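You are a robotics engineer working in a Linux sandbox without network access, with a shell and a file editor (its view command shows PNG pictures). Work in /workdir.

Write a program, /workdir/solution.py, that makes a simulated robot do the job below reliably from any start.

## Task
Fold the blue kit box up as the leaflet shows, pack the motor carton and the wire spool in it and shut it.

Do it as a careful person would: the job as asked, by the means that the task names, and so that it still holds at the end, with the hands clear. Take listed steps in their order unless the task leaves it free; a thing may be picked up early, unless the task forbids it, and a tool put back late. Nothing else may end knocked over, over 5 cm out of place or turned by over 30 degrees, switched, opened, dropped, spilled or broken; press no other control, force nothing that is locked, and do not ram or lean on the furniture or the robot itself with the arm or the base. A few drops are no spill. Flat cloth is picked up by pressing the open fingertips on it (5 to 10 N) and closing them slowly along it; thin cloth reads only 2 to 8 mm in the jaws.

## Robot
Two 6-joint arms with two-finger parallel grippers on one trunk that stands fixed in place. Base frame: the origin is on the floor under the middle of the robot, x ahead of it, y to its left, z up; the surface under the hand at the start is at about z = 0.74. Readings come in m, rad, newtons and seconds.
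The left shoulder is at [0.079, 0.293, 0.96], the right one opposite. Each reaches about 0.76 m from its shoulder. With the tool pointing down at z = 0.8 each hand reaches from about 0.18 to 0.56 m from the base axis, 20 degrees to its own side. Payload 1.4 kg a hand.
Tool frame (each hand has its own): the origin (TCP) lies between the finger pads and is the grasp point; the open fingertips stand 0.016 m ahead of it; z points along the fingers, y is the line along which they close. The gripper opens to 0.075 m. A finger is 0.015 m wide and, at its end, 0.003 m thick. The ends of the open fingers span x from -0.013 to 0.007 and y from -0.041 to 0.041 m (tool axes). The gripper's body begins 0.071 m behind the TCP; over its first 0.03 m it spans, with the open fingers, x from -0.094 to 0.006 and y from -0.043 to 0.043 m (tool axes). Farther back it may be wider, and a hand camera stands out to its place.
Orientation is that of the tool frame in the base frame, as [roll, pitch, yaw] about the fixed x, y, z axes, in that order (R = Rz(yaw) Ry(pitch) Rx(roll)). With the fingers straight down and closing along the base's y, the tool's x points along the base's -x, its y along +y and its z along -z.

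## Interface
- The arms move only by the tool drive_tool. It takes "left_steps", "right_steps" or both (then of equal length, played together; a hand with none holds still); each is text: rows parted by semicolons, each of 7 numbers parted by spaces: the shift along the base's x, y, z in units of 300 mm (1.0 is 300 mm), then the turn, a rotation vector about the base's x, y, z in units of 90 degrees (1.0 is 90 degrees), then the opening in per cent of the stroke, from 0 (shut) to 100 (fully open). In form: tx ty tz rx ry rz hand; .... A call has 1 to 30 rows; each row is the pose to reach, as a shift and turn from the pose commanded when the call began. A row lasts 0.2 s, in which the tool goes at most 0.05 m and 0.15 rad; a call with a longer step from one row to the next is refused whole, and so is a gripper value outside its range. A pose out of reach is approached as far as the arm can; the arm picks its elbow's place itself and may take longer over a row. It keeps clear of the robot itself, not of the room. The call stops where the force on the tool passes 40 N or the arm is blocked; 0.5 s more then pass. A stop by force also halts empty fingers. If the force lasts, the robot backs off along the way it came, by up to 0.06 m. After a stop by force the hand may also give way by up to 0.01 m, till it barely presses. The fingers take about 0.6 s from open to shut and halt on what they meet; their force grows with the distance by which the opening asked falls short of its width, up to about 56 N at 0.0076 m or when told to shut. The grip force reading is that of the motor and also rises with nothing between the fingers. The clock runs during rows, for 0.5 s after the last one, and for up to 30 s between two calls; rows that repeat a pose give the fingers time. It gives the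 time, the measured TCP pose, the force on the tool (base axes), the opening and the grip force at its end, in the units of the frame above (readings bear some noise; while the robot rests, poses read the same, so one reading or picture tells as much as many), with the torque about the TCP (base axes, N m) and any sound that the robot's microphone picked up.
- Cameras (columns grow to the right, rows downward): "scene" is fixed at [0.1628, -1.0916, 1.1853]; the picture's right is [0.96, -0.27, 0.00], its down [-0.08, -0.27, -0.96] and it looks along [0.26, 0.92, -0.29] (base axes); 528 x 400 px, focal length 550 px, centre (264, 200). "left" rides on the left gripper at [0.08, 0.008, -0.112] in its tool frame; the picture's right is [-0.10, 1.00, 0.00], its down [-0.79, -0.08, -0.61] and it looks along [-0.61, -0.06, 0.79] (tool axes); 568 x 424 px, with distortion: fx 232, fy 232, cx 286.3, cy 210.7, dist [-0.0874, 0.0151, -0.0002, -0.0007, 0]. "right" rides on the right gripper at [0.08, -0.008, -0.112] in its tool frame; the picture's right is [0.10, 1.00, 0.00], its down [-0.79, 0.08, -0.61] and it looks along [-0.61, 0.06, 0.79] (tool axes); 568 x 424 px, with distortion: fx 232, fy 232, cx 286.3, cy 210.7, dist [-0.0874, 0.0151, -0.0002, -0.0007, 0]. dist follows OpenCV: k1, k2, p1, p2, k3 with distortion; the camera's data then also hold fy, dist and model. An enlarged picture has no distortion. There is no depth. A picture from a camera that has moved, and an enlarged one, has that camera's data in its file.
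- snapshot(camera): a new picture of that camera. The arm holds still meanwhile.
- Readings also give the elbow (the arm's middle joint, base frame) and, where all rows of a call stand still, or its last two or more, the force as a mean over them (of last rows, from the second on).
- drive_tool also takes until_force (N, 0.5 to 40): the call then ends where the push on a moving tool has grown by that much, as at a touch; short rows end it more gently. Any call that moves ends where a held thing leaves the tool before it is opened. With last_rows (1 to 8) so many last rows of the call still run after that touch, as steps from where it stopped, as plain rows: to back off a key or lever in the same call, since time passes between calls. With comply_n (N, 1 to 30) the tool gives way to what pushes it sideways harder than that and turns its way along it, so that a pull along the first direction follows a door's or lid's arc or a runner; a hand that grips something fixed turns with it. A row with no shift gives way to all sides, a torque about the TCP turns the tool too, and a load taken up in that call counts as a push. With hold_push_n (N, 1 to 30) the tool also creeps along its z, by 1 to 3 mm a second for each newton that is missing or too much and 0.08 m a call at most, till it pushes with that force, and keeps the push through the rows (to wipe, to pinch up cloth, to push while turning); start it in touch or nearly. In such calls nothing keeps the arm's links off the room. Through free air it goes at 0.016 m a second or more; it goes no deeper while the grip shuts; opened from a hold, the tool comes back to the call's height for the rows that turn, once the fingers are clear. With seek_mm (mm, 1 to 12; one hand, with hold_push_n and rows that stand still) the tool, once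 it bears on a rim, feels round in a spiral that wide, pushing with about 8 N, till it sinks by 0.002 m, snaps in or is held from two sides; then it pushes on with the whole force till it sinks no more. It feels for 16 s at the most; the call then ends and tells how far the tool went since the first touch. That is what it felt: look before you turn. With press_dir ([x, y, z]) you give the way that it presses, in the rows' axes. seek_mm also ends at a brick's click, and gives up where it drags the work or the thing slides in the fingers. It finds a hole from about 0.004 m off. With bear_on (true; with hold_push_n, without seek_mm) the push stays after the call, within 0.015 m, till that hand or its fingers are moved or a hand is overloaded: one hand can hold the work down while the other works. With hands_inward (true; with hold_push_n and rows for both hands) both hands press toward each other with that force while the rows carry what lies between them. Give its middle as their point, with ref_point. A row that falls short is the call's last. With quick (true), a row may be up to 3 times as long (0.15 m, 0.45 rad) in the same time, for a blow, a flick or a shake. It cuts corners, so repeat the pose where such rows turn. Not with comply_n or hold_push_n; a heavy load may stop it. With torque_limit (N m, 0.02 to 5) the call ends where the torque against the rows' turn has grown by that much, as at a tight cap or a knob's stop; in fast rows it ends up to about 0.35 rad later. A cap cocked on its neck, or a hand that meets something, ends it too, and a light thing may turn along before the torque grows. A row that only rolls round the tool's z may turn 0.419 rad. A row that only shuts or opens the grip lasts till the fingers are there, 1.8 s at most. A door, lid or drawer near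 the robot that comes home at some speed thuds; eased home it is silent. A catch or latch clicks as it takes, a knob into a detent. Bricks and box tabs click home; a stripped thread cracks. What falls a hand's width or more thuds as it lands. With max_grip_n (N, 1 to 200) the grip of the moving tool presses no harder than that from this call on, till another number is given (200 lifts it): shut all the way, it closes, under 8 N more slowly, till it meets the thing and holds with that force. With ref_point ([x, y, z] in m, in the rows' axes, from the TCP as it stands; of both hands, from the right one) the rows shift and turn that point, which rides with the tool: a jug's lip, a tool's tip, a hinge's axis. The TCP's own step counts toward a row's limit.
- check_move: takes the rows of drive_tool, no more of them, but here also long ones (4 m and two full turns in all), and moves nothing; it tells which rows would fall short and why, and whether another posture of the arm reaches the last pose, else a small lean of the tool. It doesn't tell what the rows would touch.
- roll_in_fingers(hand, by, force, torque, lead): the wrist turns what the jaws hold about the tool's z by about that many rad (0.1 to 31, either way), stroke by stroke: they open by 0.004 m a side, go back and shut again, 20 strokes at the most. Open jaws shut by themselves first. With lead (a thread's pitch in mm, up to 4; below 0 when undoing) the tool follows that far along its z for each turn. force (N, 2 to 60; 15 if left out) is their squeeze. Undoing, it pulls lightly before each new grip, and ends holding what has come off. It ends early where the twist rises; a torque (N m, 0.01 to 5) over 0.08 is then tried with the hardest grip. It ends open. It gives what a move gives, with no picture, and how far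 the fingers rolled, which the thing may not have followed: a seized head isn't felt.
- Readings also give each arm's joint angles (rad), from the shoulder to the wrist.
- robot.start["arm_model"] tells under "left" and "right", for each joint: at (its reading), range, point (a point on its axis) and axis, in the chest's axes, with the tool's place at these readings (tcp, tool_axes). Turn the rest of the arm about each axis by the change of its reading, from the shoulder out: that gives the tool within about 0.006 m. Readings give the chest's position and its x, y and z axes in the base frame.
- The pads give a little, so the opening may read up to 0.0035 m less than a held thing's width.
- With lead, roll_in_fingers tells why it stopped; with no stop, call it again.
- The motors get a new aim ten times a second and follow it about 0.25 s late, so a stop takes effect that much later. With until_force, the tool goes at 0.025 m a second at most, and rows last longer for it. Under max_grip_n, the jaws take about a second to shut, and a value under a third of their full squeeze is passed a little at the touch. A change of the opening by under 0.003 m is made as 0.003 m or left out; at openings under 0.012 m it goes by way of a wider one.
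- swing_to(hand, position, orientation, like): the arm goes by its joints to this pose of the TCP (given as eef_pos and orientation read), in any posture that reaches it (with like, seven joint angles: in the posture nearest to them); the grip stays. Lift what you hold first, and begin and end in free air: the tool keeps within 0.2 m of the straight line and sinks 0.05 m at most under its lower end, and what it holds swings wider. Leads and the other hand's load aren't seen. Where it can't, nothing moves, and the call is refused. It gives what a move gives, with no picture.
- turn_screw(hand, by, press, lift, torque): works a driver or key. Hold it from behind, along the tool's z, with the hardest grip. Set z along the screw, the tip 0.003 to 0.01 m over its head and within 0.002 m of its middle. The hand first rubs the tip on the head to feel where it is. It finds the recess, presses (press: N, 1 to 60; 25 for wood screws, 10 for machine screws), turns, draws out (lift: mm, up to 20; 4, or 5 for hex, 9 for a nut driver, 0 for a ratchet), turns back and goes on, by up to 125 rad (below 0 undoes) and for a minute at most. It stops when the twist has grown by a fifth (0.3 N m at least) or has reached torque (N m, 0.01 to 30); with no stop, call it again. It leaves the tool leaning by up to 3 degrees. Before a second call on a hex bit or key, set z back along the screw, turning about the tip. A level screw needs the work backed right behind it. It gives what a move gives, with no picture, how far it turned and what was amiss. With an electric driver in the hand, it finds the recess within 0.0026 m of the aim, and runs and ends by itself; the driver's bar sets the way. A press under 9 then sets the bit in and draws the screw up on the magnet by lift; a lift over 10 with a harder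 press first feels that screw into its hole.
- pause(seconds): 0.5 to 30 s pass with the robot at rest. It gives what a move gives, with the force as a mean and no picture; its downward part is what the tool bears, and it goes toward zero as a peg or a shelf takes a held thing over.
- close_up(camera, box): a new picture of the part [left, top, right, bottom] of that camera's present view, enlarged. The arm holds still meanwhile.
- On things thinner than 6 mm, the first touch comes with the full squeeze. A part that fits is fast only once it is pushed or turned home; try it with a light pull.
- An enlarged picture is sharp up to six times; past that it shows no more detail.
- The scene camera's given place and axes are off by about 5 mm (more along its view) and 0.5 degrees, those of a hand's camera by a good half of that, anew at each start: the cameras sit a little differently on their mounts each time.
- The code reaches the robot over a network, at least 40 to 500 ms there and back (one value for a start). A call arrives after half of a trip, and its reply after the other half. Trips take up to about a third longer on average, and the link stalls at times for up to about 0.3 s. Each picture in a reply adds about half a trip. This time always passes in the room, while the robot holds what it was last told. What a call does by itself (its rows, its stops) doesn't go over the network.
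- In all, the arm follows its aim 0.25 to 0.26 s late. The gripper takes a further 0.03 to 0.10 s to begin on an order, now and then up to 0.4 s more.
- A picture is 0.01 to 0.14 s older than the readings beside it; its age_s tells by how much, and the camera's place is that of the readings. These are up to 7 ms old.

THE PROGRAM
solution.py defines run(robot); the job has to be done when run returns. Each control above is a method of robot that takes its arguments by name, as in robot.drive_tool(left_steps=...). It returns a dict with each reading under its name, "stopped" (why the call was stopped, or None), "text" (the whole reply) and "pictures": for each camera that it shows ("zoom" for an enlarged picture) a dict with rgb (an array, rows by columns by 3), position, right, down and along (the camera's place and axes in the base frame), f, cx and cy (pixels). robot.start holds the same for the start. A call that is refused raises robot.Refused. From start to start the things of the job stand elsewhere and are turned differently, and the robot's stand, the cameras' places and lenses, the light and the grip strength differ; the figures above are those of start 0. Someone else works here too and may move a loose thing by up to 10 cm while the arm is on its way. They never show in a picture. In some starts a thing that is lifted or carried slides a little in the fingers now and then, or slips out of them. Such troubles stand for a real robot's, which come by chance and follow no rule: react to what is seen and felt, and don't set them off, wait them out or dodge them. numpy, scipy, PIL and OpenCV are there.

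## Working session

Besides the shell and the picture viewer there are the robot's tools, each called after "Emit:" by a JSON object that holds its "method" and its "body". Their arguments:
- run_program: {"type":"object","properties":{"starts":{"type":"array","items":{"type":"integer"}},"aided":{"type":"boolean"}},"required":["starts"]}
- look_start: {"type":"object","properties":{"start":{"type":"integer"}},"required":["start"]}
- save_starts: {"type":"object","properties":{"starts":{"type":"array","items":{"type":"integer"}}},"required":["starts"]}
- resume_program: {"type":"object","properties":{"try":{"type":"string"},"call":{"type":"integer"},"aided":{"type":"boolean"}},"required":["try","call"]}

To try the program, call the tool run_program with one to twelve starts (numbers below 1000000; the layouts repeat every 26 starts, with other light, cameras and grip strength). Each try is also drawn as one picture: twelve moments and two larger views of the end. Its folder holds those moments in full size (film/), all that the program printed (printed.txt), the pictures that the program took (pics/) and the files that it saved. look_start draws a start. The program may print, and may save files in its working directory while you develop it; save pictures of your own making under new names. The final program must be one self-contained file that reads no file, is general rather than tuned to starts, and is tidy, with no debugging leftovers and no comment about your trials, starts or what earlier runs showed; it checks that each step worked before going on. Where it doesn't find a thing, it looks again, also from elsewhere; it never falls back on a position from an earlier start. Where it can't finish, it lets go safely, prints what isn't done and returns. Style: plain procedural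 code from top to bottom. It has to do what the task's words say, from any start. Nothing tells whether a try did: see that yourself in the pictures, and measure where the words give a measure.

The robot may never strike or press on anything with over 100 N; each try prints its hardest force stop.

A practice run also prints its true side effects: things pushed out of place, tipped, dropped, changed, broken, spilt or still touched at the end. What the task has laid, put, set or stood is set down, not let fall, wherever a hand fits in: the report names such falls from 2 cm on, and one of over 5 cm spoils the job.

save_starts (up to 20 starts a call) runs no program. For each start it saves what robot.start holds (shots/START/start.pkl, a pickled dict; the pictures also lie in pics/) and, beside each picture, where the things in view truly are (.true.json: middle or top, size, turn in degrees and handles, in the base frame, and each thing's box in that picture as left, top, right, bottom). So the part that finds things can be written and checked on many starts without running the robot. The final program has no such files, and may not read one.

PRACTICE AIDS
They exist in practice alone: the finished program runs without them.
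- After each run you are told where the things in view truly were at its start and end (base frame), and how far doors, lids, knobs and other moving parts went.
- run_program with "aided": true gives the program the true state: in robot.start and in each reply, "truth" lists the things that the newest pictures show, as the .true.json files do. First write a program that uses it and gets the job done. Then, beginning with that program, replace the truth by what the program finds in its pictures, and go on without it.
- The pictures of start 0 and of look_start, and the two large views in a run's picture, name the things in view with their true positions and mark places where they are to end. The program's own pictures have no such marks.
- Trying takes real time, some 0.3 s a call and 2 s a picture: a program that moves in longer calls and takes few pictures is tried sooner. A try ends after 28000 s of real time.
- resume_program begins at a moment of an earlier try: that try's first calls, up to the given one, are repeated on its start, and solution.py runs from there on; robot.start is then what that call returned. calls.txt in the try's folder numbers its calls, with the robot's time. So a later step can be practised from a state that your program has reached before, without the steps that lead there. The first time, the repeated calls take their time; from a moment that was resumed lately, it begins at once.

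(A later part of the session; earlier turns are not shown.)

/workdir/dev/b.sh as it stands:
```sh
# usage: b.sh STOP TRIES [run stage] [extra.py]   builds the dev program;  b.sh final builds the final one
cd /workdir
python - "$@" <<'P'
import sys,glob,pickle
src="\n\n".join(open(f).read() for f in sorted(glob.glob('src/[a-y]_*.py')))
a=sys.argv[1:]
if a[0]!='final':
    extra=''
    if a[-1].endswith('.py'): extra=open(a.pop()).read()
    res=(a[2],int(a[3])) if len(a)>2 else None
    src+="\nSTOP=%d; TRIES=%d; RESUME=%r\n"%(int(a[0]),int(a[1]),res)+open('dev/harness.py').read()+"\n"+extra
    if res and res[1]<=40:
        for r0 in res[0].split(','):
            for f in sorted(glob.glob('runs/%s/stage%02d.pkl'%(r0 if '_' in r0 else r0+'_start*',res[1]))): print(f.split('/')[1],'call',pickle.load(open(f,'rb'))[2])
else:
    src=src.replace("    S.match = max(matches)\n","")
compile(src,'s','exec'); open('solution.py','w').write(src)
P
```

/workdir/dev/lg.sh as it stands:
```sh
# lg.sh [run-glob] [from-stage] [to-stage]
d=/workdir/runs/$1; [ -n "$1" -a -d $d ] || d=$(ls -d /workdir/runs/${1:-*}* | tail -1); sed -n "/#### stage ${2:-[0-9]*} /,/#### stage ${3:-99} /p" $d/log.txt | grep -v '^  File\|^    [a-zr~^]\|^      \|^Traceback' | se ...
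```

Emit:
{"method": "run_program", "body": {"starts": [1026,2005,1022,1029,1031,1024,1020,1017], "aided": true}}

```text
start 1026: the program ran to its end; ended at 210 s after 154 calls; force stops 0; side effects: none; picture: runs/111_start1026/film.png
truly, at the start (base frame, m): blue kit box middle [0.394, 0.087, 0.741], turned -88.0 degrees; motor carton middle [0.342, 0.335, 0.754], turned 145.0 degrees; blue kit box inside top [0.395, 0.087, 0.743], turned -88.0 degrees; wire spool middle [0.338, -0.214, 0.753], turned -71.0 degrees; blue kit box right front ear middle [0.297, -0.025, 0.741], turned to -0.0 degrees (shut 90.0, open 0.0); blue kit box right side middle [0.397, -0.021, 0.741], turned to 0.0 degrees (shut 90.0, open 0.0); blue kit box front wall middle [0.295, 0.083, 0.741], turned to -0.0 degrees (shut 90.0, open 0.0); blue kit box wall top middle [0.271, 0.083, 0.741], turned to -0.0 degrees (shut 90.0, open 0.0); blue kit box inner wall middle [0.246, 0.082, 0.741], turned to 0.0 degrees (shut 90.0, open 0.0); blue kit box right back ear middle [0.495, -0.018, 0.741], turned to 0.0 degrees (shut 90.0, open 0.0); blue kit box back wall middle [0.492, 0.09, 0.741], turned to -0.0 degrees (shut 90.0, open 0.0); blue kit box left front ear middle [0.29, 0.191, 0.741], turned to -0.0 degrees (shut 90.0, open 0.0); blue kit box right lid wing middle [0.591, -0.005, 0.741], turned to 0.0 degrees (shut 90.0, open 0.0); blue kit box left side middle [0.39, 0.195, 0.741], turned to 0.0 degrees (shut 90.0, open 0.0); blue kit box lid middle [0.585, 0.093, 0.741], turned to 0.0 degrees (shut 90.0, open 0.0); blue kit box left back ear middle [0.488, 0.198, 0.741], turned to 0.0 degrees (shut 90.0, open 0.0)
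truly, at the end (base frame, m): blue kit box middle [0.396, 0.0, 0.742], turned -89.0 degrees; motor carton middle [0.459, 0.397, 0.754], turned -166.0 degrees; blue kit box inside top [0.398, 0.0, 0.743], turned -89.0 degrees; wire spool middle [0.448, -0.376, 0.753], turned -98.0 degrees; blue kit box left front ear middle [0.294, 0.105, 0.749], turned to 1.2 degrees (shut 90.0, open 0.0); blue kit box left side middle [0.394, 0.107, 0.748], turned to 18.6 degrees (shut 90.0, open 0.0); blue kit box front wall middle [0.298, -0.002, 0.742], turned to 0.9 degrees (shut 90.0, open 0.0); blue kit box wall top middle [0.273, -0.002, 0.742], turned to -0.0 degrees (shut 90.0, open 0.0); blue kit box inner wall middle [0.248, -0.003, 0.743], turned to -0.0 degrees (shut 90.0, open 0.0); blue kit box left back ear middle [0.492, 0.108, 0.749], turned to 0.2 degrees (shut 90.0, open 0.0); blue kit box back wall middle [0.494, 0.001, 0.742], turned to -0.2 degrees (shut 90.0, open 0.0); blue kit box right front ear middle [0.297, -0.099, 0.76], turned to -0.1 degrees (shut 90.0, open 0.0); blue kit box right side middle [0.398, -0.097, 0.76], turned to 60.9 degrees (shut 90.0, open 0.0); blue kit box right back ear middle [0.495, -0.096, 0.76], turned to -0.1 degrees (shut 90.0, open 0.0); blue kit box left lid wing middle [0.588, 0.101, 0.742], turned to 1.4 degrees (shut 90.0, open 0.0); blue kit box lid middle [0.587, 0.003, 0.742], turned to 0.2 degrees (shut 90.0, open 0.0)
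truly, parts that move: blue kit box right front ear turns from 90 (shut) to 0 (open) degrees: -0 at the start, -0.1 to 0.2 on the way, -0.1 at the end; blue kit box right side turns from 90 (shut) to 0 (open) degrees: 0 at the start, -0.1 to 108.3 on the way, 60.9 at the end; blue kit box front wall turns from 90 (shut) to 0 (open) degrees: -0 at the start, -0 to 1.6 on the way, 0.9 at the end; blue kit box wall top turns from 90 (shut) to 0 (open) degrees: -0 at the start, -0 to -0 on the way, -0 at the end; blue kit box inner wall turns from 90 (shut) to 0 (open) degrees: 0 at the start, 0 to 0 on the way, -0 at the end; blue kit box right back ear turns from 90 (shut) to 0 (open) degrees: 0 at the start, -0.1 to 0 on the way, -0.1 at the end; blue kit box back wall turns from 90 (shut) to 0 (open) degrees: -0 at the start, -0.8 to 11.7 on the way, -0.2 at the end; blue kit box left front ear turns from 90 (shut) to 0 (open) degrees: -0 at the start, -0 to 1.3 on the way, 1.2 at the end
end 6 calls 154 retries []

start 2005: the program ran to its end; ended at 202 s after 149 calls; force stops 0; side effects: none; picture: runs/111_start2005/film.png
truly, at the start (base frame, m): blue kit box middle [0.382, -0.135, 0.741], turned -82.0 degrees; motor carton middle [0.416, 0.169, 0.754], turned -121.0 degrees; blue kit box inside top [0.384, -0.135, 0.743], turned -82.0 degrees; wire spool middle [0.396, -0.321, 0.753], turned -82.0 degrees; blue kit box right side middle [0.398, -0.242, 0.741], turned to 0.0 degrees (shut 90.0, open 0.0); blue kit box right front ear middle [0.299, -0.257, 0.741], turned to -0.0 degrees (shut 90.0, open 0.0); blue kit box left front ear middle [0.267, -0.043, 0.741], turned to -0.0 degrees (shut 90.0, open 0.0); blue kit box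 left side middle [0.367, -0.028, 0.741], turned to 0.0 degrees (shut 90.0, open 0.0); blue kit box right back ear middle [0.495, -0.228, 0.741], turned to 0.0 degrees (shut 90.0, open 0.0); blue kit box front wall middle [0.285, -0.149, 0.741], turned to -0.0 degrees (shut 90.0, open 0.0); blue kit box wall top middle [0.26, -0.153, 0.741], turned to -0.0 degrees (shut 90.0, open 0.0); blue kit box inner wall middle [0.236, -0.157, 0.741], turned to 0.0 degrees (shut 90.0, open 0.0); blue kit box back wall middle [0.48, -0.121, 0.741], turned to -0.0 degrees (shut 90.0, open 0.0); blue kit box left back ear middle [0.463, -0.014, 0.741], turned to 0.0 degrees (shut 90.0, open 0.0); blue kit box right lid wing middle [0.589, -0.204, 0.741], turned to 0.0 degrees (shut 90.0, open 0.0); blue kit box lid middle [0.572, -0.108, 0.741], turned to 0.0 degrees (shut 90.0, open 0.0)
truly, at the end (base frame, m): blue kit box middle [0.401, -0.015, 0.742], turned -88.0 degrees; motor carton middle [0.457, 0.399, 0.754], turned -163.0 degrees; blue kit box inside top [0.403, -0.015, 0.743], turned -88.0 degrees; wire spool middle [0.45, -0.375, 0.753], turned -85.0 degrees; blue kit box left front ear middle [0.296, 0.088, 0.748], turned to 1.2 degrees (shut 90.0, open 0.0); blue kit box left side middle [0.397, 0.092, 0.748], turned to 16.3 degrees (shut 90.0, open 0.0); blue kit box front wall middle [0.303, -0.019, 0.742], turned to 0.9 degrees (shut 90.0, open 0.0); blue kit box wall top middle [0.278, -0.02, 0.742], turned to -0.0 degrees (shut 90.0, open 0.0); blue kit box inner wall middle [0.254, -0.021, 0.743], turned to -0.0 degrees (shut 90.0, open 0.0); blue kit box left back ear middle [0.494, 0.096, 0.748], turned to 0.1 degrees (shut 90.0, open 0.0); blue kit box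 back wall middle [0.499, -0.011, 0.742], turned to -0.1 degrees (shut 90.0, open 0.0); blue kit box right front ear middle [0.305, -0.117, 0.76], turned to -0.0 degrees (shut 90.0, open 0.0); blue kit box right side middle [0.405, -0.112, 0.76], turned to 59.2 degrees (shut 90.0, open 0.0); blue kit box right back ear middle [0.503, -0.108, 0.76], turned to -0.1 degrees (shut 90.0, open 0.0); blue kit box left lid wing middle [0.591, 0.092, 0.742], turned to 1.5 degrees (shut 90.0, open 0.0); blue kit box lid middle [0.592, -0.007, 0.741], turned to 0.1 degrees (shut 90.0, open 0.0)
truly, parts that move: blue kit box right side turns from 90 (shut) to 0 (open) degrees: 0 at the start, -0.1 to 105 on the way, 59.2 at the end; blue kit box right front ear turns from 90 (shut) to 0 (open) degrees: -0 at the start, -0 to 0.2 on the way, -0 at the end; blue kit box left front ear turns from 90 (shut) to 0 (open) degrees: -0 at the start, -0 to 1.3 on the way, 1.2 at the end; blue kit box left side turns from 90 (shut) to 0 (open) degrees: 0 at the start, -0.1 to 35.5 on the way, 16.3 at the end; blue kit box right back ear turns from 90 (shut) to 0 (open) degrees: 0 at the start, -0.1 to 0.1 on the way, -0.1 at the end; blue kit box front wall turns from 90 (shut) to 0 (open) degrees: -0 at the start, -0 to 1.5 on the way, 0.9 at the end; blue kit box wall top turns from 90 (shut) to 0 (open) degrees: -0 at the start, -0 to -0 on the way, -0 at the end; blue kit box inner wall turns from 90 (shut) to 0 (open) degrees: 0 at the start, 0 to 0 on the way, -0 at the end
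end 6 calls 149 retries []

start 1022: the program ran to its end; ended at 227 s after 162 calls; force stops 0; side effects: none; picture: runs/111_start1022/film.png
truly, at the start (base frame, m): blue kit box middle [0.482, -0.099, 0.741], turned -141.0 degrees; motor carton middle [0.49, 0.163, 0.754], turned 26.0 degrees; blue kit box inside top [0.483, -0.101, 0.743], turned -141.0 degrees; wire spool middle [0.468, -0.373, 0.753], turned -86.0 degrees; blue kit box inner wall middle [0.389, 0.016, 0.741], turned to 0.0 degrees (shut 90.0, open 0.0); blue kit box wall top middle [0.405, -0.003, 0.741], turned to -0.0 degrees (shut 90.0, open 0.0); blue kit box right front ear middle [0.335, -0.089, 0.741], turned to -0.0 degrees (shut 90.0, open 0.0); blue kit box front wall middle [0.42, -0.023, 0.741], turned to -0.0 degrees (shut 90.0, open 0.0); blue kit box left front ear middle [0.503, 0.047, 0.741], turned to -0.0 degrees (shut 90.0, open 0.0); blue kit box right side middle [0.398, -0.167, 0.741], turned to 0.0 degrees (shut 90.0, open 0.0); blue kit box left side middle [0.566, -0.031, 0.741], turned to 0.0 degrees (shut 90.0, open 0.0); blue kit box right back ear middle [0.46, -0.243, 0.741], turned to 0.0 degrees (shut 90.0, open 0.0); blue kit box back wall middle [0.544, -0.176, 0.741], turned to -0.0 degrees (shut 90.0, open 0.0); blue kit box left back ear middle [0.627, -0.107, 0.741], turned to 0.0 degrees (shut 90.0, open 0.0)
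truly, at the end (base frame, m): blue kit box middle [0.388, -0.006, 0.742], turned -93.0 degrees; motor carton middle [0.459, 0.395, 0.754], turned 14.0 degrees; blue kit box inside top [0.39, -0.006, 0.743], turned -93.0 degrees; wire spool middle [0.468, -0.373, 0.753], turned -86.0 degrees; blue kit box left front ear middle [0.294, 0.106, 0.749], turned to 1.3 degrees (shut 90.0, open 0.0); blue kit box left side middle [0.394, 0.101, 0.748], turned to 17.7 degrees (shut 90.0, open 0.0); blue kit box front wall middle [0.29, 0.0, 0.742], turned to 1.0 degrees (shut 90.0, open 0.0); blue kit box wall top middle [0.265, 0.001, 0.742], turned to -0.0 degrees (shut 90.0, open 0.0); blue kit box inner wall middle [0.241, 0.002, 0.743], turned to -0.0 degrees (shut 90.0, open 0.0); blue kit box left back ear middle [0.492, 0.095, 0.748], turned to 0.1 degrees (shut 90.0, open 0.0); blue kit box right front ear middle [0.282, -0.097, 0.76], turned to 0.4 degrees (shut 90.0, open 0.0); blue kit box right side middle [0.383, -0.103, 0.761], turned to 61.2 degrees (shut 90.0, open 0.0); blue kit box back wall middle [0.486, -0.012, 0.742], turned to -0.0 degrees (shut 90.0, open 0.0); blue kit box right back ear middle [0.48, -0.108, 0.76], turned to -0.1 degrees (shut 90.0, open 0.0); blue kit box left lid wing middle [0.587, 0.081, 0.742], turned to 1.4 degrees (shut 90.0, open 0.0); blue kit box lid middle [0.579, -0.017, 0.742], turned to -0.0 degrees (shut 90.0, open 0.0)
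truly, parts that move: blue kit box inner wall turns from 90 (shut) to 0 (open) degrees: 0 at the start, 0 to 0 on the way, -0 at the end; blue kit box wall top turns from 90 (shut) to 0 (open) degrees: -0 at the start, -0 to -0 on the way, -0 at the end; blue kit box right front ear turns from 90 (shut) to 0 (open) degrees: -0 at the start, -0 to 1 on the way, 0.4 at the end; blue kit box front wall turns from 90 (shut) to 0 (open) degrees: -0 at the start, -0 to 1.3 on the way, 1 at the end; blue kit box left front ear turns from 90 (shut) to 0 (open) degrees: -0 at the start, -0 to 1.4 on the way, 1.3 at the end; blue kit box right side turns from 90 (shut) to 0 (open) degrees: 0 at the start, -0.1 to 108.9 on the way, 61.2 at the end; blue kit box left side turns from 90 (shut) to 0 (open) degrees: 0 at the start, -0.1 to 37.7 on the way, 17.7 at the end; blue kit box right back ear turns from 90 (shut) to 0 (open) degrees: 0 at the start, -0.2 to 0 on the way, -0.1 at the end
end 6 calls 162 retries []

start 1029: the program ran to its end; ended at 292 s after 189 calls; force stops 0; side effects: none; picture: runs/111_start1029/film.png
truly, at the start (base frame, m): blue kit box middle [0.453, 0.04, 0.741], turned -35.0 degrees; motor carton middle [0.408, 0.286, 0.754], turned 135.0 degrees; blue kit box inside top [0.454, 0.042, 0.743], turned -35.0 degrees; wire spool middle [0.408, -0.208, 0.753], turned -125.0 degrees; blue kit box left back ear middle [0.421, 0.183, 0.741], turned to 0.0 degrees (shut 90.0, open 0.0); blue kit box left side middle [0.365, 0.103, 0.741], turned to 0.0 degrees (shut 90.0, open 0.0); blue kit box left lid wing middle [0.485, 0.256, 0.741], turned to 0.0 degrees (shut 90.0, open 0.0); blue kit box left front ear middle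 [0.307, 0.021, 0.741], turned to -0.0 degrees (shut 90.0, open 0.0); blue kit box back wall middle [0.51, 0.121, 0.741], turned to -0.0 degrees (shut 90.0, open 0.0); blue kit box lid middle [0.564, 0.196, 0.741], turned to 0.0 degrees (shut 90.0, open 0.0); blue kit box front wall middle [0.396, -0.04, 0.741], turned to -0.0 degrees (shut 90.0, open 0.0); blue kit box wall top middle [0.382, -0.06, 0.741], turned to -0.0 degrees (shut 90.0, open 0.0); blue kit box inner wall middle [0.367, -0.08, 0.741], turned to 0.0 degrees (shut 90.0, open 0.0); blue kit box lid flap middle [0.615, 0.269, 0.741], turned to 0.0 degrees (shut 90.0, open 0.0); blue kit box right back ear middle [0.597, 0.058, 0.741], turned to 0.0 degrees (shut 90.0, open 0.0); blue kit box right side middle [0.541, -0.022, 0.741], turned to 0.0 degrees (shut 90.0, open 0.0)
truly, at the end (base frame, m): blue kit box middle [0.413, 0.0, 0.742], turned -88.0 degrees; motor carton middle [0.458, 0.407, 0.754], turned -164.0 degrees; blue kit box inside top [0.415, 0.0, 0.743], turned -88.0 degrees; wire spool middle [0.467, -0.368, 0.753], turned -148.0 degrees; blue kit box left front ear middle [0.308, 0.103, 0.748], turned to 1.0 degrees (shut 90.0, open 0.0); blue kit box left side middle [0.408, 0.108, 0.747], turned to 15.6 degrees (shut 90.0, open 0.0); blue kit box front wall middle [0.315, -0.004, 0.742], turned to 0.9 degrees (shut 90.0, open 0.0); blue kit box wall top middle [0.29, -0.005, 0.742], turned to -0.0 degrees (shut 90.0, open 0.0); blue kit box inner wall middle [0.265, -0.006, 0.743], turned to -0.0 degrees (shut 90.0, open 0.0); blue kit box left back ear middle [0.506, 0.112, 0.748], turned to 0.1 degrees (shut 90.0, open 0.0); blue kit box right front ear middle [0.317, -0.101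, 0.76], turned to -0.1 degrees (shut 90.0, open 0.0); blue kit box back wall middle [0.511, 0.005, 0.742], turned to -0.3 degrees (shut 90.0, open 0.0); blue kit box right side middle [0.417, -0.097, 0.76], turned to 60.0 degrees (shut 90.0, open 0.0); blue kit box right back ear middle [0.515, -0.093, 0.76], turned to 0.1 degrees (shut 90.0, open 0.0); blue kit box left lid wing middle [0.602, 0.107, 0.742], turned to 1.4 degrees (shut 90.0, open 0.0); blue kit box lid middle [0.604, 0.009, 0.741], turned to 0.2 degrees (shut 90.0, open 0.0)
truly, parts that move: blue kit box left back ear turns from 90 (shut) to 0 (open) degrees: 0 at the start, 0 to 0.1 on the way, 0.1 at the end; blue kit box left side turns from 90 (shut) to 0 (open) degrees: 0 at the start, -0.2 to 34.5 on the way, 15.6 at the end; blue kit box left lid wing turns from 90 (shut) to 0 (open) degrees: 0 at the start, 0 to 3 on the way, 1.4 at the end; blue kit box left front ear turns from 90 (shut) to 0 (open) degrees: -0 at the start, -0 to 1.4 on the way, 1 at the end; blue kit box back wall turns from 90 (shut) to 0 (open) degrees: -0 at the start, -0.7 to 9.5 on the way, -0.3 at the end; blue kit box lid turns from 90 (shut) to 0 (open) degrees: 0 at the start, 0 to 1.5 on the way, 0.2 at the end; blue kit box front wall turns from 90 (shut) to 0 (open) degrees: -0 at the start, -0 to 1.4 on the way, 0.9 at the end; blue kit box wall top turns from 90 (shut) to 0 (open) degrees: -0 at the start, -0 to -0 on the way, -0 at the end
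end 6 calls 189 retries []

start 1031: the program ran to its end; ended at 273 s after 164 calls; force stops 0; side effects: none; picture: runs/111_start1031/film.png
truly, at the start (base frame, m): blue kit box middle [0.487, 0.084, 0.741], turned -56.0 degrees; motor carton middle [0.502, 0.322, 0.754], turned 161.0 degrees; blue kit box inside top [0.489, 0.085, 0.743], turned -56.0 degrees; wire spool middle [0.477, -0.214, 0.753], turned -116.0 degrees; blue kit box inner wall middle [0.365, 0.002, 0.741], turned to 0.0 degrees (shut 90.0, open 0.0); blue kit box wall top middle [0.385, 0.015, 0.741], turned to -0.0 degrees (shut 90.0, open 0.0); blue kit box front wall middle [0.406, 0.029, 0.741], turned to -0.0 degrees (shut 90.0, open 0.0); blue kit box right front ear middle [0.464, -0.061, 0.741], turned to -0.0 degrees (shut 90.0, open 0.0); blue kit box left front ear middle [0.344, 0.118, 0.741], turned to -0.0 degrees (shut 90.0, open 0.0); blue kit box right side middle [0.547, -0.006, 0.741], turned to 0.0 degrees (shut 90.0, open 0.0); blue kit box left side middle [0.427, 0.174, 0.741], turned to 0.0 degrees (shut 90.0, open 0.0); blue kit box back wall middle [0.569, 0.139, 0.741], turned to -0.0 degrees (shut 90.0, open 0.0); blue kit box right back ear middle [0.628, 0.049, 0.741], turned to 0.0 degrees (shut 90.0, open 0.0); blue kit box left back ear middle [0.508, 0.228, 0.741], turned to 0.0 degrees (shut 90.0, open 0.0)
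truly, at the end (base frame, m): blue kit box middle [0.408, 0.002, 0.742], turned -86.0 degrees; motor carton middle [0.455, 0.411, 0.754], turned -162.0 degrees; blue kit box inside top [0.41, 0.002, 0.743], turned -86.0 degrees; wire spool middle [0.461, -0.366, 0.753], turned -137.0 degrees; blue kit box left front ear middle [0.301, 0.102, 0.749], turned to 1.0 degrees (shut 90.0, open 0.0); blue kit box left side middle [0.401, 0.109, 0.749], turned to 18.8 degrees (shut 90.0, open 0.0); blue kit box front wall middle [0.31, -0.004, 0.742], turned to 0.9 degrees (shut 90.0, open 0.0); blue kit box wall top middle [0.285, -0.006, 0.742], turned to -0.0 degrees (shut 90.0, open 0.0); blue kit box inner wall middle [0.261, -0.008, 0.743], turned to -0.0 degrees (shut 90.0, open 0.0); blue kit box left back ear middle [0.498, 0.115, 0.749], turned to 0.1 degrees (shut 90.0, open 0.0); blue kit box back wall middle [0.506, 0.009, 0.742], turned to -0.2 degrees (shut 90.0, open 0.0); blue kit box right front ear middle [0.315, -0.102, 0.76], turned to -0.1 degrees (shut 90.0, open 0.0); blue kit box right side middle [0.415, -0.095, 0.76], turned to 58.2 degrees (shut 90.0, open 0.0); blue kit box right back ear middle [0.512, -0.089, 0.76], turned to -0.1 degrees (shut 90.0, open 0.0); blue kit box left lid wing middle [0.595, 0.113, 0.742], turned to 1.4 degrees (shut 90.0, open 0.0); blue kit box lid middle [0.599, 0.015, 0.741], turned to 0.1 degrees (shut 90.0, open 0.0)
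truly, parts that move: blue kit box inner wall turns from 90 (shut) to 0 (open) degrees: 0 at the start, 0 to 0 on the way, -0 at the end; blue kit box wall top turns from 90 (shut) to 0 (open) degrees: -0 at the start, -0 to -0 on the way, -0 at the end; blue kit box front wall turns from 90 (shut) to 0 (open) degrees: -0 at the start, -0 to 1.8 on the way, 0.9 at the end; blue kit box right front ear turns from 90 (shut) to 0 (open) degrees: -0 at the start, -0.2 to 0.3 on the way, -0.1 at the end; blue kit box left front ear turns from 90 (shut) to 0 (open) degrees: -0 at the start, -0 to 1.2 on the way, 1 at the end; blue kit box right side turns from 90 (shut) to 0 (open) degrees: 0 at the start, -0.1 to 103 on the way, 58.2 at the end; blue kit box left side turns from 90 (shut) to 0 (open) degrees: 0 at the start, -0.1 to 39.8 on the way, 18.8 at the end; blue kit box back wall turns from 90 (shut) to 0 (open) degrees: -0 at the start, -0.9 to 11.9 on the way, -0.2 at the end
end 6 calls 164 retries []

start 1024: the program ran to its end; ended at 210 s after 149 calls; force stops 0; side effects: none; picture: runs/111_start1024/film.png
truly, at the start (base frame, m): blue kit box middle [0.42, -0.142, 0.741], turned -94.0 degrees; motor carton middle [0.47, 0.102, 0.754], turned -177.0 degrees; blue kit box inside top [0.422, -0.142, 0.743], turned -94.0 degrees; wire spool middle [0.467, -0.365, 0.753], turned -71.0 degrees; blue kit box right front ear middle [0.313, -0.243, 0.741], turned to -0.0 degrees (shut 90.0, open 0.0); blue kit box right side middle [0.413, -0.25, 0.741], turned to 0.0 degrees (shut 90.0, open 0.0); duster middle [0.692, 0.35, 0.76], its own corners [[0.741, 0.378, 0.746], [0.785, 0.305, 0.741], [0.693, 0.376, 0.78], [0.64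, 0.427, 0.741]], 20% lying open
truly, at the end (base frame, m): blue kit box middle [0.405, 0.003, 0.742], turned -90.0 degrees; motor carton middle [0.447, 0.407, 0.754], turned -162.0 degrees; blue kit box inside top [0.406, 0.003, 0.743], turned -90.0 degrees; wire spool middle [0.467, -0.365, 0.753], turned -71.0 degrees; blue kit box left front ear middle [0.304, 0.109, 0.749], turned to 1.1 degrees (shut 90.0, open 0.0); blue kit box left side middle [0.404, 0.11, 0.748], turned to 18.4 degrees (shut 90.0, open 0.0); blue kit box front wall middle [0.306, 0.002, 0.742], turned to 0.9 degrees (shut 90.0, open 0.0); blue kit box wall top middle [0.282, 0.002, 0.742], turned to -0.0 degrees (shut 90.0, open 0.0); blue kit box inner wall middle [0.257, 0.002, 0.743], turned to -0.0 degrees (shut 90.0, open 0.0); blue kit box left back ear middle [0.502, 0.11, 0.748], turned to 0.1 degrees (shut 90.0, open 0.0); blue kit box right front ear middle [0.305, -0.095, 0.76], turned to 0.5 degrees (shut 90.0, open 0.0); blue kit box back wall middle [0.503, 0.003, 0.742], turned to -0.1 degrees (shut 90.0, open 0.0); blue kit box right side middle [0.405, -0.094, 0.76], turned to 60.3 degrees (shut 90.0, open 0.0); blue kit box right back ear middle [0.503, -0.094, 0.76], turned to -0.1 degrees (shut 90.0, open 0.0); blue kit box left lid wing middle [0.598, 0.102, 0.742], turned to 1.4 degrees (shut 90.0, open 0.0); blue kit box lid middle [0.596, 0.004, 0.742], turned to 0.1 degrees (shut 90.0, open 0.0)
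truly, parts that move: blue kit box right front ear turns from 90 (shut) to 0 (open) degrees: -0 at the start, -0 to 1.1 on the way, 0.5 at the end; blue kit box right side turns from 90 (shut) to 0 (open) degrees: 0 at the start, -0.1 to 106.8 on the way, 60.3 at the end; blue kit box left front ear turns from 90 (shut) to 0 (open) degrees: -0 at the start, -0 to 1.4 on the way, 1.1 at the end; blue kit box left side turns from 90 (shut) to 0 (open) degrees: 0 at the start, -0.1 to 39.4 on the way, 18.4 at the end; blue kit box left back ear turns from 90 (shut) to 0 (open) degrees: 0 at the start, 0 to 0.1 on the way, 0.1 at the end; blue kit box front wall turns from 90 (shut) to 0 (open) degrees: -0 at the start, -0 to 1.6 on the way, 0.9 at the end; blue kit box wall top turns from 90 (shut) to 0 (open) degrees: -0 at the start, -0 to -0 on the way, -0 at the end; blue kit box inner wall turns from 90 (shut) to 0 (open) degrees: 0 at the start, 0 to 0 on the way, -0 at the end
end 6 calls 149 retries []

start 1020: the program ran to its end; ended at 240 s after 165 calls; force stops 0; side effects: none; picture: runs/111_start1020/film.png
truly, at the start (base frame, m): blue kit box middle [0.428, 0.018, 0.741], turned -131.0 degrees; motor carton middle [0.409, 0.288, 0.754], turned -87.0 degrees; blue kit box inside top [0.43, 0.017, 0.743], turned -131.0 degrees; wire spool middle [0.449, -0.225, 0.753], turned -73.0 degrees; blue kit box right side middle [0.358, -0.064, 0.741], turned to 0.0 degrees (shut 90.0, open 0.0); blue kit box right front ear middle [0.282, 0.002, 0.741], turned to -0.0 degrees (shut 90.0, open 0.0); blue kit box right back ear middle [0.432, -0.127, 0.741], turned to 0.0 degrees (shut 90.0, open 0.0); blue kit box front wall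 middle [0.354, 0.082, 0.741], turned to -0.0 degrees (shut 90.0, open 0.0); blue kit box wall top middle [0.335, 0.098, 0.741], turned to -0.0 degrees (shut 90.0, open 0.0); blue kit box back wall middle [0.503, -0.046, 0.741], turned to -0.0 degrees (shut 90.0, open 0.0); blue kit box inner wall middle [0.317, 0.114, 0.741], turned to 0.0 degrees (shut 90.0, open 0.0); blue kit box right lid wing middle [0.511, -0.183, 0.741], turned to 0.0 degrees (shut 90.0, open 0.0); blue kit box left side middle [0.499, 0.1, 0.741], turned to 0.0 degrees (shut 90.0, open 0.0); blue kit box lid middle [0.573, -0.107, 0.741], turned to 0.0 degrees (shut 90.0, open 0.0); blue kit box left front ear middle [0.423, 0.165, 0.741], turned to -0.0 degrees (shut 90.0, open 0.0); blue kit box left back ear middle [0.573, 0.036, 0.741], turned to 0.0 degrees (shut 90.0, open 0.0)
truly, at the end (base frame, m): blue kit box middle [0.381, -0.006, 0.742], turned -95.0 degrees; motor carton middle [0.444, 0.395, 0.754], turned 11.0 degrees; blue kit box inside top [0.382, -0.006, 0.743], turned -95.0 degrees; wire spool middle [0.425, -0.368, 0.753], turned -91.0 degrees; blue kit box left front ear middle [0.29, 0.109, 0.749], turned to 1.2 degrees (shut 90.0, open 0.0); blue kit box left side middle [0.39, 0.101, 0.749], turned to 18.8 degrees (shut 90.0, open 0.0); blue kit box front wall middle [0.283, 0.003, 0.742], turned to 0.9 degrees (shut 90.0, open 0.0); blue kit box wall top middle [0.258, 0.005, 0.742], turned to -0.0 degrees (shut 90.0, open 0.0); blue kit box inner wall middle [0.233, 0.007, 0.743], turned to -0.0 degrees (shut 90.0, open 0.0); blue kit box left back ear middle [0.487, 0.092, 0.749], turned to 0.2 degrees (shut 90.0, open 0.0); blue kit box right front ear middle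 [0.272, -0.093, 0.76], turned to 0.3 degrees (shut 90.0, open 0.0); blue kit box right side middle [0.372, -0.102, 0.761], turned to 61.4 degrees (shut 90.0, open 0.0); blue kit box back wall middle [0.478, -0.014, 0.742], turned to -0.1 degrees (shut 90.0, open 0.0); blue kit box right back ear middle [0.469, -0.11, 0.76], turned to -0.1 degrees (shut 90.0, open 0.0); blue kit box left lid wing middle [0.582, 0.075, 0.742], turned to 1.4 degrees (shut 90.0, open 0.0); blue kit box lid middle [0.571, -0.022, 0.741], turned to 0.1 degrees (shut 90.0, open 0.0)
truly, parts that move: blue kit box right side turns from 90 (shut) to 0 (open) degrees: 0 at the start, -0.2 to 109.1 on the way, 61.4 at the end; blue kit box right front ear turns from 90 (shut) to 0 (open) degrees: -0 at the start, -0 to 0.7 on the way, 0.3 at the end; blue kit box right back ear turns from 90 (shut) to 0 (open) degrees: 0 at the start, -0.1 to 0 on the way, -0.1 at the end; blue kit box front wall turns from 90 (shut) to 0 (open) degrees: -0 at the start, -0 to 1.5 on the way, 0.9 at the end; blue kit box wall top turns from 90 (shut) to 0 (open) degrees: -0 at the start, -0 to -0 on the way, -0 at the end; blue kit box back wall turns from 90 (shut) to 0 (open) degrees: -0 at the start, -0.7 to 11.9 on the way, -0.1 at the end; blue kit box inner wall turns from 90 (shut) to 0 (open) degrees: 0 at the start, 0 to 0 on the way, -0 at the end; blue kit box right lid wing turns from 90 (shut) to 0 (open) degrees: 0 at the start, 0 to 0 on the way, 0 at the end
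end 6 calls 165 retries []

start 1017: the program ran to its end; ended at 215 s after 152 calls; force stops 0; side effects: none; picture: runs/111_start1017/film.png
truly, at the start (base frame, m): blue kit box middle [0.382, -0.135, 0.741], turned -82.0 degrees; motor carton middle [0.416, 0.169, 0.754], turned -121.0 degrees; blue kit box inside top [0.384, -0.135, 0.743], turned -82.0 degrees; wire spool middle [0.396, -0.321, 0.753], turned -82.0 degrees; blue kit box right front ear middle [0.299, -0.257, 0.741], turned to -0.0 degrees (shut 90.0, open 0.0); blue kit box right side middle [0.398, -0.242, 0.741], turned to 0.0 degrees (shut 90.0, open 0.0); blue kit box front wall middle [0.285, -0.149, 0.741], turned to -0.0 degrees (shut 90.0, open 0.0); blue kit box wall top middle [0.26, -0.153, 0.741], turned to -0.0 degrees (shut 90.0, open 0.0); blue kit box inner wall middle [0.236, -0.157, 0.741], turned to 0.0 degrees (shut 90.0, open 0.0); blue kit box right back ear middle [0.495, -0.228, 0.741], turned to 0.0 degrees (shut 90.0, open 0.0); blue kit box left front ear middle [0.267, -0.043, 0.741], turned to -0.0 degrees (shut 90.0, open 0.0); blue kit box back wall middle [0.48, -0.121, 0.741], turned to -0.0 degrees (shut 90.0, open 0.0); blue kit box left side middle [0.367, -0.028, 0.741], turned to 0.0 degrees (shut 90.0, open 0.0); blue kit box left back ear middle [0.463, -0.014, 0.741], turned to 0.0 degrees (shut 90.0, open 0.0); blue kit box right lid wing middle [0.589, -0.204, 0.741], turned to 0.0 degrees (shut 90.0, open 0.0); blue kit box lid middle [0.572, -0.108, 0.741], turned to 0.0 degrees (shut 90.0, open 0.0)
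truly, at the end (base frame, m): blue kit box middle [0.397, -0.017, 0.742], turned -89.0 degrees; motor carton middle [0.458, 0.397, 0.754], turned -166.0 degrees; blue kit box inside top [0.399, -0.017, 0.743], turned -89.0 degrees; wire spool middle [0.446, -0.375, 0.753], turned -89.0 degrees; blue kit box left front ear middle [0.294, 0.088, 0.749], turned to 1.1 degrees (shut 90.0, open 0.0); blue kit box left side middle [0.394, 0.091, 0.748], turned to 17.6 degrees (shut 90.0, open 0.0); blue kit box front wall middle [0.299, -0.019, 0.742], turned to 0.9 degrees (shut 90.0, open 0.0); blue kit box wall top middle [0.274, -0.02, 0.742], turned to -0.0 degrees (shut 90.0, open 0.0); blue kit box inner wall middle [0.249, -0.02, 0.743], turned to -0.0 degrees (shut 90.0, open 0.0); blue kit box left back ear middle [0.492, 0.093, 0.748], turned to 0.2 degrees (shut 90.0, open 0.0); blue kit box right front ear middle [0.299, -0.116, 0.76], turned to -0.1 degrees (shut 90.0, open 0.0); blue kit box back wall middle [0.495, -0.014, 0.742], turned to -0.2 degrees (shut 90.0, open 0.0); blue kit box right side middle [0.399, -0.113, 0.761], turned to 61.2 degrees (shut 90.0, open 0.0); blue kit box right back ear middle [0.497, -0.111, 0.76], turned to 0.2 degrees (shut 90.0, open 0.0); blue kit box left lid wing middle [0.589, 0.087, 0.742], turned to 1.4 degrees (shut 90.0, open 0.0); blue kit box lid middle [0.588, -0.012, 0.741], turned to 0.1 degrees (shut 90.0, open 0.0)
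truly, parts that move: blue kit box right front ear turns from 90 (shut) to 0 (open) degrees: -0 at the start, -0.1 to 0.2 on the way, -0.1 at the end; blue kit box right side turns from 90 (shut) to 0 (open) degrees: 0 at the start, -0.1 to 108 on the way, 61.2 at the end; blue kit box front wall turns from 90 (shut) to 0 (open) degrees: -0 at the start, -0 to 1.4 on the way, 0.9 at the end; blue kit box wall top turns from 90 (shut) to 0 (open) degrees: -0 at the start, -0 to -0 on the way, -0 at the end; blue kit box inner wall turns from 90 (shut) to 0 (open) degrees: 0 at the start, 0 to 0 on the way, -0 at the end; blue kit box right back ear turns from 90 (shut) to 0 (open) degrees: 0 at the start, 0 to 0.4 on the way, 0.2 at the end; blue kit box left front ear turns from 90 (shut) to 0 (open) degrees: -0 at the start, -0 to 1.4 on the way, 1.1 at the end; blue kit box back wall turns from 90 (shut) to 0 (open) degrees: -0 at the start, -1 to 11 on the way, -0.2 at the end
end 6 calls 152 retries []
```

```bash
cd /workdir; for s in 1026 2005 1022 1029 1031 1020; do echo "== $s"; sh dev/lg.sh 111_start$s 3 4 | awk '/^ *[0-9]+ [lr] /{print} /LOOK/{print}' | sed 's/  */ /g' | grep -v travel | tail -9 | cut -c1-110; done; sh dev/lg.sh 111_start1029 3 4 | sed 's/  */ /g' | grep -v travel | grep -v '^ *[0-9]* l ' | cut -c1-100
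```

```text
== 1026
 78 l -52 20 3 > -52 16 6 F-0,1,9 g0 box(-1,-86,-1,t0) 
 78 r -57 -198 3 > -58 -198 5 b-1,-1,-3 F1,6,11 g0 box(-1,-86,-1,t0) 
 79 l -51 20 3 > -52 16 6 F-1,2,9 g0 box(-1,-86,-1,t0) 
 79 r -58 -197 3 > -58 -198 5 b-1,-1,-3 F1,6,12 g0 box(-1,-86,-1,t0) 
 80 l -51 21 3 > -52 17 6 F3,0,8 g0 box(-1,-86,-1,t0) 
 80 r -58 -197 3 > -58 -198 5 b-1,-1,-3 F0,6,12 g0 box(-1,-86,-1,t0) 
 81 l -52 17 76 > -53 17 70 F1,-0,-1 g0 box(-1,-86,-1,t0) 
 81 r -58 -198 75 > -59 -196 72 F3,2,-1 g0 box(-1,-86,-1,t0) 
LOOK 84 r 306/0.88 ok [398.6 5.9 1.4] err [1.6 2.9 0.4] cpu0.2
== 2005
 76 l -2 249 3 > -4 251 2 F-0,-5,7 g0 box(40,117,-5,t0) 
 76 r -34 30 3 > -32 29 1 b-2,0,-3 F1,-1,8 g0 box(40,117,-5,t0) 
 77 l -1 249 3 > -4 251 2 F-4,-1,10 g0 box(40,117,-5,t0) 
 77 r -35 31 3 > -32 29 1 b-2,0,-3 F3,-1,7 g0 box(40,117,-5,t0) 
 78 l 0 250 3 > -2 252 2 F-1,-4,7 g0 box(40,118,-6,t0) 
 78 r -36 31 3 > -33 31 1 b-2,0,-3 F1,-3,8 g0 box(40,118,-6,t0) 
 79 l -2 252 72 > -2 252 71 F-1,-0,-2 g0 box(40,118,-6,t0) 
 79 r -33 31 71 > -34 31 68 F3,2,-1 g0 box(40,118,-6,t0) 
LOOK 82 r 307/0.81 ok [399.5 -9.2 2. ] err [-2.5 1.8 -0. ] cpu0.2
== 1022
 87 l -49 51 3 > -42 50 1 F4,1,6 g0 box(34,-41,12,t0) 
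 87 r 19 -158 3 > 17 -162 3 F-5,1,9 g0 box(34,-41,12,t0) 
 88 l -49 51 3 > -43 49 1 F4,2,5 g0 box(34,-41,13,t0) 
 88 r 19 -158 3 > 17 -162 3 F-4,-1,9 g0 box(34,-41,13,t0) 
 89 l -49 51 3 > -46 49 0 F1,3,6 g0 box(33,-41,13,t0) 
 89 r 19 -158 3 > 17 -161 3 F-4,0,10 g0 box(33,-41,13,t0) 
 90 l -46 49 70 > -48 50 67 F1,-1,-1 g0 box(33,-41,13,t0) 
 90 r 17 -161 73 > 15 -162 70 F0,-1,-1 g0 box(33,-41,13,t0) 
LOOK 93 r 297/0.83 ok [398.9 -1.7 -3.1] err [ 8.9 1.3 -0.1] cpu0.1
== 1029
 97 l -38 123 3 > -49 121 4 b-2,2,-2 F-6,-3,10 g0 box(-6,-3,-10,t0) 
 97 r -107 -86 3 > -110 -87 4 b-0,2,-3 F5,-2,10 g0 box(-6,-3,-10,t0) 
 98 l -38 123 3 > -45 124 5 b-2,2,-2 F-4,-3,9 g0 box(-6,-2,-11,t0) 
 98 r -107 -86 3 > -111 -86 4 b-0,2,-3 F3,-3,13 g0 box(-6,-2,-11,t0) 
 99 l -38 123 3 > -39 125 5 b-2,2,-2 F-5,-2,9 g0 box(-6,-3,-11,t0) 
 99 r -107 -86 3 > -111 -86 4 b-0,2,-3 F3,-2,13 g0 box(-6,-3,-11,t0) 
 100 l -39 125 75 > -43 127 74 F-0,0,-1 g0 box(-6,-3,-11,t0) 
 100 r -111 -86 74 > -113 -87 71 F-1,-1,-1 g0 box(-6,-3,-11,t0) 
LOOK 103 r 307/0.80 ok [399.4 -1.6 5.7] err [-11.6 -3.6 -1.3] cpu0.2
== 1031
 90 l -101 104 3 > -102 103 6 F-6,3,10 g0 box(-100,-18,-25,t0) 
 90 r -217 -81 3 > -223 -82 4 F3,-3,10 g0 box(-100,-18,-25,t0) 
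 91 l -101 104 3 > -99 102 6 F-4,2,10 g0 box(-100,-19,-27,t0) 
 91 r -217 -81 3 > -222 -80 4 F1,-4,9 g0 box(-100,-19,-27,t0) 
 92 l -101 104 3 > -98 102 6 F-6,4,10 g0 box(-99,-20,-27,t0) 
 92 r -217 -81 3 > -222 -80 5 F0,-5,10 g0 box(-99,-20,-27,t0) 
 93 l -98 102 76 > -100 103 73 F0,0,-1 g0 box(-99,-20,-27,t0) 
 93 r -222 -80 75 > -223 -82 72 F3,0,-2 g0 box(-99,-20,-27,t0) 
LOOK 96 r 314/0.85 ok [403.8 -5.8 1.6] err [ -5.2 -10.8 -2.4] cpu0.2
== 1020
 89 l -69 100 3 > -58 106 6 F3,1,10 g0 box(-19,-6,-1,t0) 
 89 r -50 -116 3 > -54 -110 6 F-2,1,12 g0 box(-19,-6,-1,t0) 
 90 l -78 94 3 > -63 103 6 F5,3,8 g0 box(-19,-7,-0,t0) 
 90 r -43 -121 3 > -51 -112 6 F-4,2,12 g0 box(-19,-7,-0,t0) 
 91 l -78 94 3 > -76 96 6 F2,3,11 g0 box(-21,-9,4,t0) 
 91 r -43 -121 3 > -44 -117 6 F-3,2,11 g0 box(-21,-9,4,t0) 
 92 l -76 96 76 > -77 97 72 F3,-1,-2 g0 box(-21,-9,4,t0) 
 92 r -44 -117 76 > -46 -117 72 F3,3,-2 g0 box(-21,-9,4,t0) 
LOOK 95 r 308/0.80 ok [403.9 1.9 -3.6] err [19.9 3.9 1.4] cpu0.2
#### stage 3 lay the blank straight call 52 top -0.0 time 71.7 real 36
LOOK 54 r 358/0.82 ok [441.2 37.2 53.6] err [-11.8 -2.8 -1.4] cpu0.1
 61 r -55 -108 11 > -54 -108 14 F-1,0,-0 g0 box(9,-8,1,t0) 
 62 r -55 -108 11 > -56 -107 9 b-1,0,-3 F1,-1,1 g0 box(9,-8,1,t0) 
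 63 r -55 -108 3 > -58 -107 4 b-1,0,-3 F-1,1,9 g0 box(9,-8,1,t0) 
 64 r -75 -100 3 > -59 -106 4 b-1,0,-3 F4,-2,8 g0 box(9,-8,1,t0) 
 65 r -90 -93 3 > -76 -98 3 b-1,0,-3 F6,-2,8 g0 box(6,-7,-1,t0) 
 66 r -106 -84 3 > -111 -83 3 b-1,0,-3 F5,-3,9 g0 box(-5,-7,-7,t0) 
 67 r -120 -75 3 > -125 -75 4 b-1,0,-3 F6,-2,8 g0 box(-10,-6,-10,t0) 
 68 r -134 -66 3 > -133 -67 4 b-1,0,-3 F5,-2,8 g0 box(-12,-4,-12,t0) 
 69 r -148 -56 3 > -147 -55 4 b-1,0,-3 F2,-1,10 g0 box(-16,1,-16,t0) 
 70 r -160 -45 3 > -156 -46 4 b-1,0,-3 F5,-2,9 g0 box(-20,3,-19,t0) 
 71 r -167 -35 3 > -166 -36 3 b-1,0,-3 F6,-2,9 g0 box(-23,3,-22,t0) 
 72 r -171 -26 3 > -172 -27 3 b-1,0,-3 F4,-2,11 g0 box(-25,4,-25,t0) 
 73 r -173 -16 3 > -176 -20 3 b-1,0,-3 F5,-3,10 g0 box(-28,4,-27,t0) 
 74 r -175 -5 3 > -181 -10 3 b-1,0,-3 F3,-3,12 g0 box(-29,-3,-34,t0) 
 75 r -175 -5 3 > -179 -11 4 b-1,0,-3 F2,-5,11 g0 box(-29,-3,-34,t0) 
 76 r -175 -5 3 > -179 -9 4 b-1,0,-3 F2,-6,13 g0 box(-29,-5,-35,t0) 
 77 r -175 -5 3 > -179 -9 4 b-1,0,-3 F0,-6,12 g0 box(-29,-5,-35,t0) 
 78 r -175 -5 3 > -179 -8 4 b-1,0,-3 F0,-7,12 g0 box(-29,-5,-35,t0) 
 79 r -175 -5 3 > -178 -7 5 b-1,0,-3 F2,-7,12 g0 box(-29,-5,-35,t0) 
 80 r -175 -5 3 > -178 -7 5 b-1,0,-3 F-2,-5,10 g0 box(-29,-5,-35,t0) 
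 81 r -178 -7 75 > -179 -9 72 F0,0,-0 g0 box(-29,-5,-35,t0) 
LOOK 84 r 29/0.08? 306/0.70 ok [416.2 6.8 18.3] err [-11.8 -4.2 -0.7] cpu0.3
 91 r -55 -108 11 > -55 -110 14 F-3,-1,2 g0 box(13,0,1,t0) 
 92 r -55 -108 11 > -55 -108 10 b-0,2,-3 F3,1,1 g0 box(13,0,1,t0) 
 93 r -55 -108 3 > -59 -108 4 b-0,2,-3 F-1,-1,10 g0 box(13,0,1,t0) 
 94 r -74 -104 3 > -60 -106 5 b-0,2,-3 F3,-2,10 g0 box(13,0,1,t0) 
 95 r -88 -99 3 > -73 -103 4 b-0,2,-3 F5,-0,8 g0 box(9,-2,-0,t0) 
 96 r -100 -93 3 > -99 -95 4 b-0,2,-3 F6,-2,11 g0 box(-2,-3,-6,t0) 
 97 r -107 -86 3 > -110 -87 4 b-0,2,-3 F5,-2,10 g0 box(-6,-3,-10,t0) 
 98 r -107 -86 3 > -111 -86 4 b-0,2,-3 F3,-3,13 g0 box(-6,-2,-11,t0) 
 99 r -107 -86 3 > -111 -86 4 b-0,2,-3 F3,-2,13 g0 box(-6,-3,-11,t0) 
 100 r -111 -86 74 > -113 -87 71 F-1,-1,-1 g0 box(-6,-3,-11,t0) 
LOOK 103 r 307/0.80 ok [399.4 -1.6 5.7] err [-11.6 -3.6 -1.3] cpu0.2
#### stage 4 calibrate the hands call 103 top -0.0 time 146.1 real 79
```

```bash
cd /workdir; sh dev/b.sh 24 3; python -c "print([(s,s%26) for s in range(2600,2626)])"
```

```text
[(2600, 0), (2601, 1), (2602, 2), (2603, 3), (2604, 4), (2605, 5), (2606, 6), (2607, 7), (2608, 8), (2609, 9), (2610, 10), (2611, 11), (2612, 12), (2613, 13), (2614, 14), (2615, 15), (2616, 16), (2617, 17), (2618, 18), (2619, 19), (2620, 20), (2621, 21), (2622, 22), (2623, 23), (2624, 24), (2625, 25)]
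```

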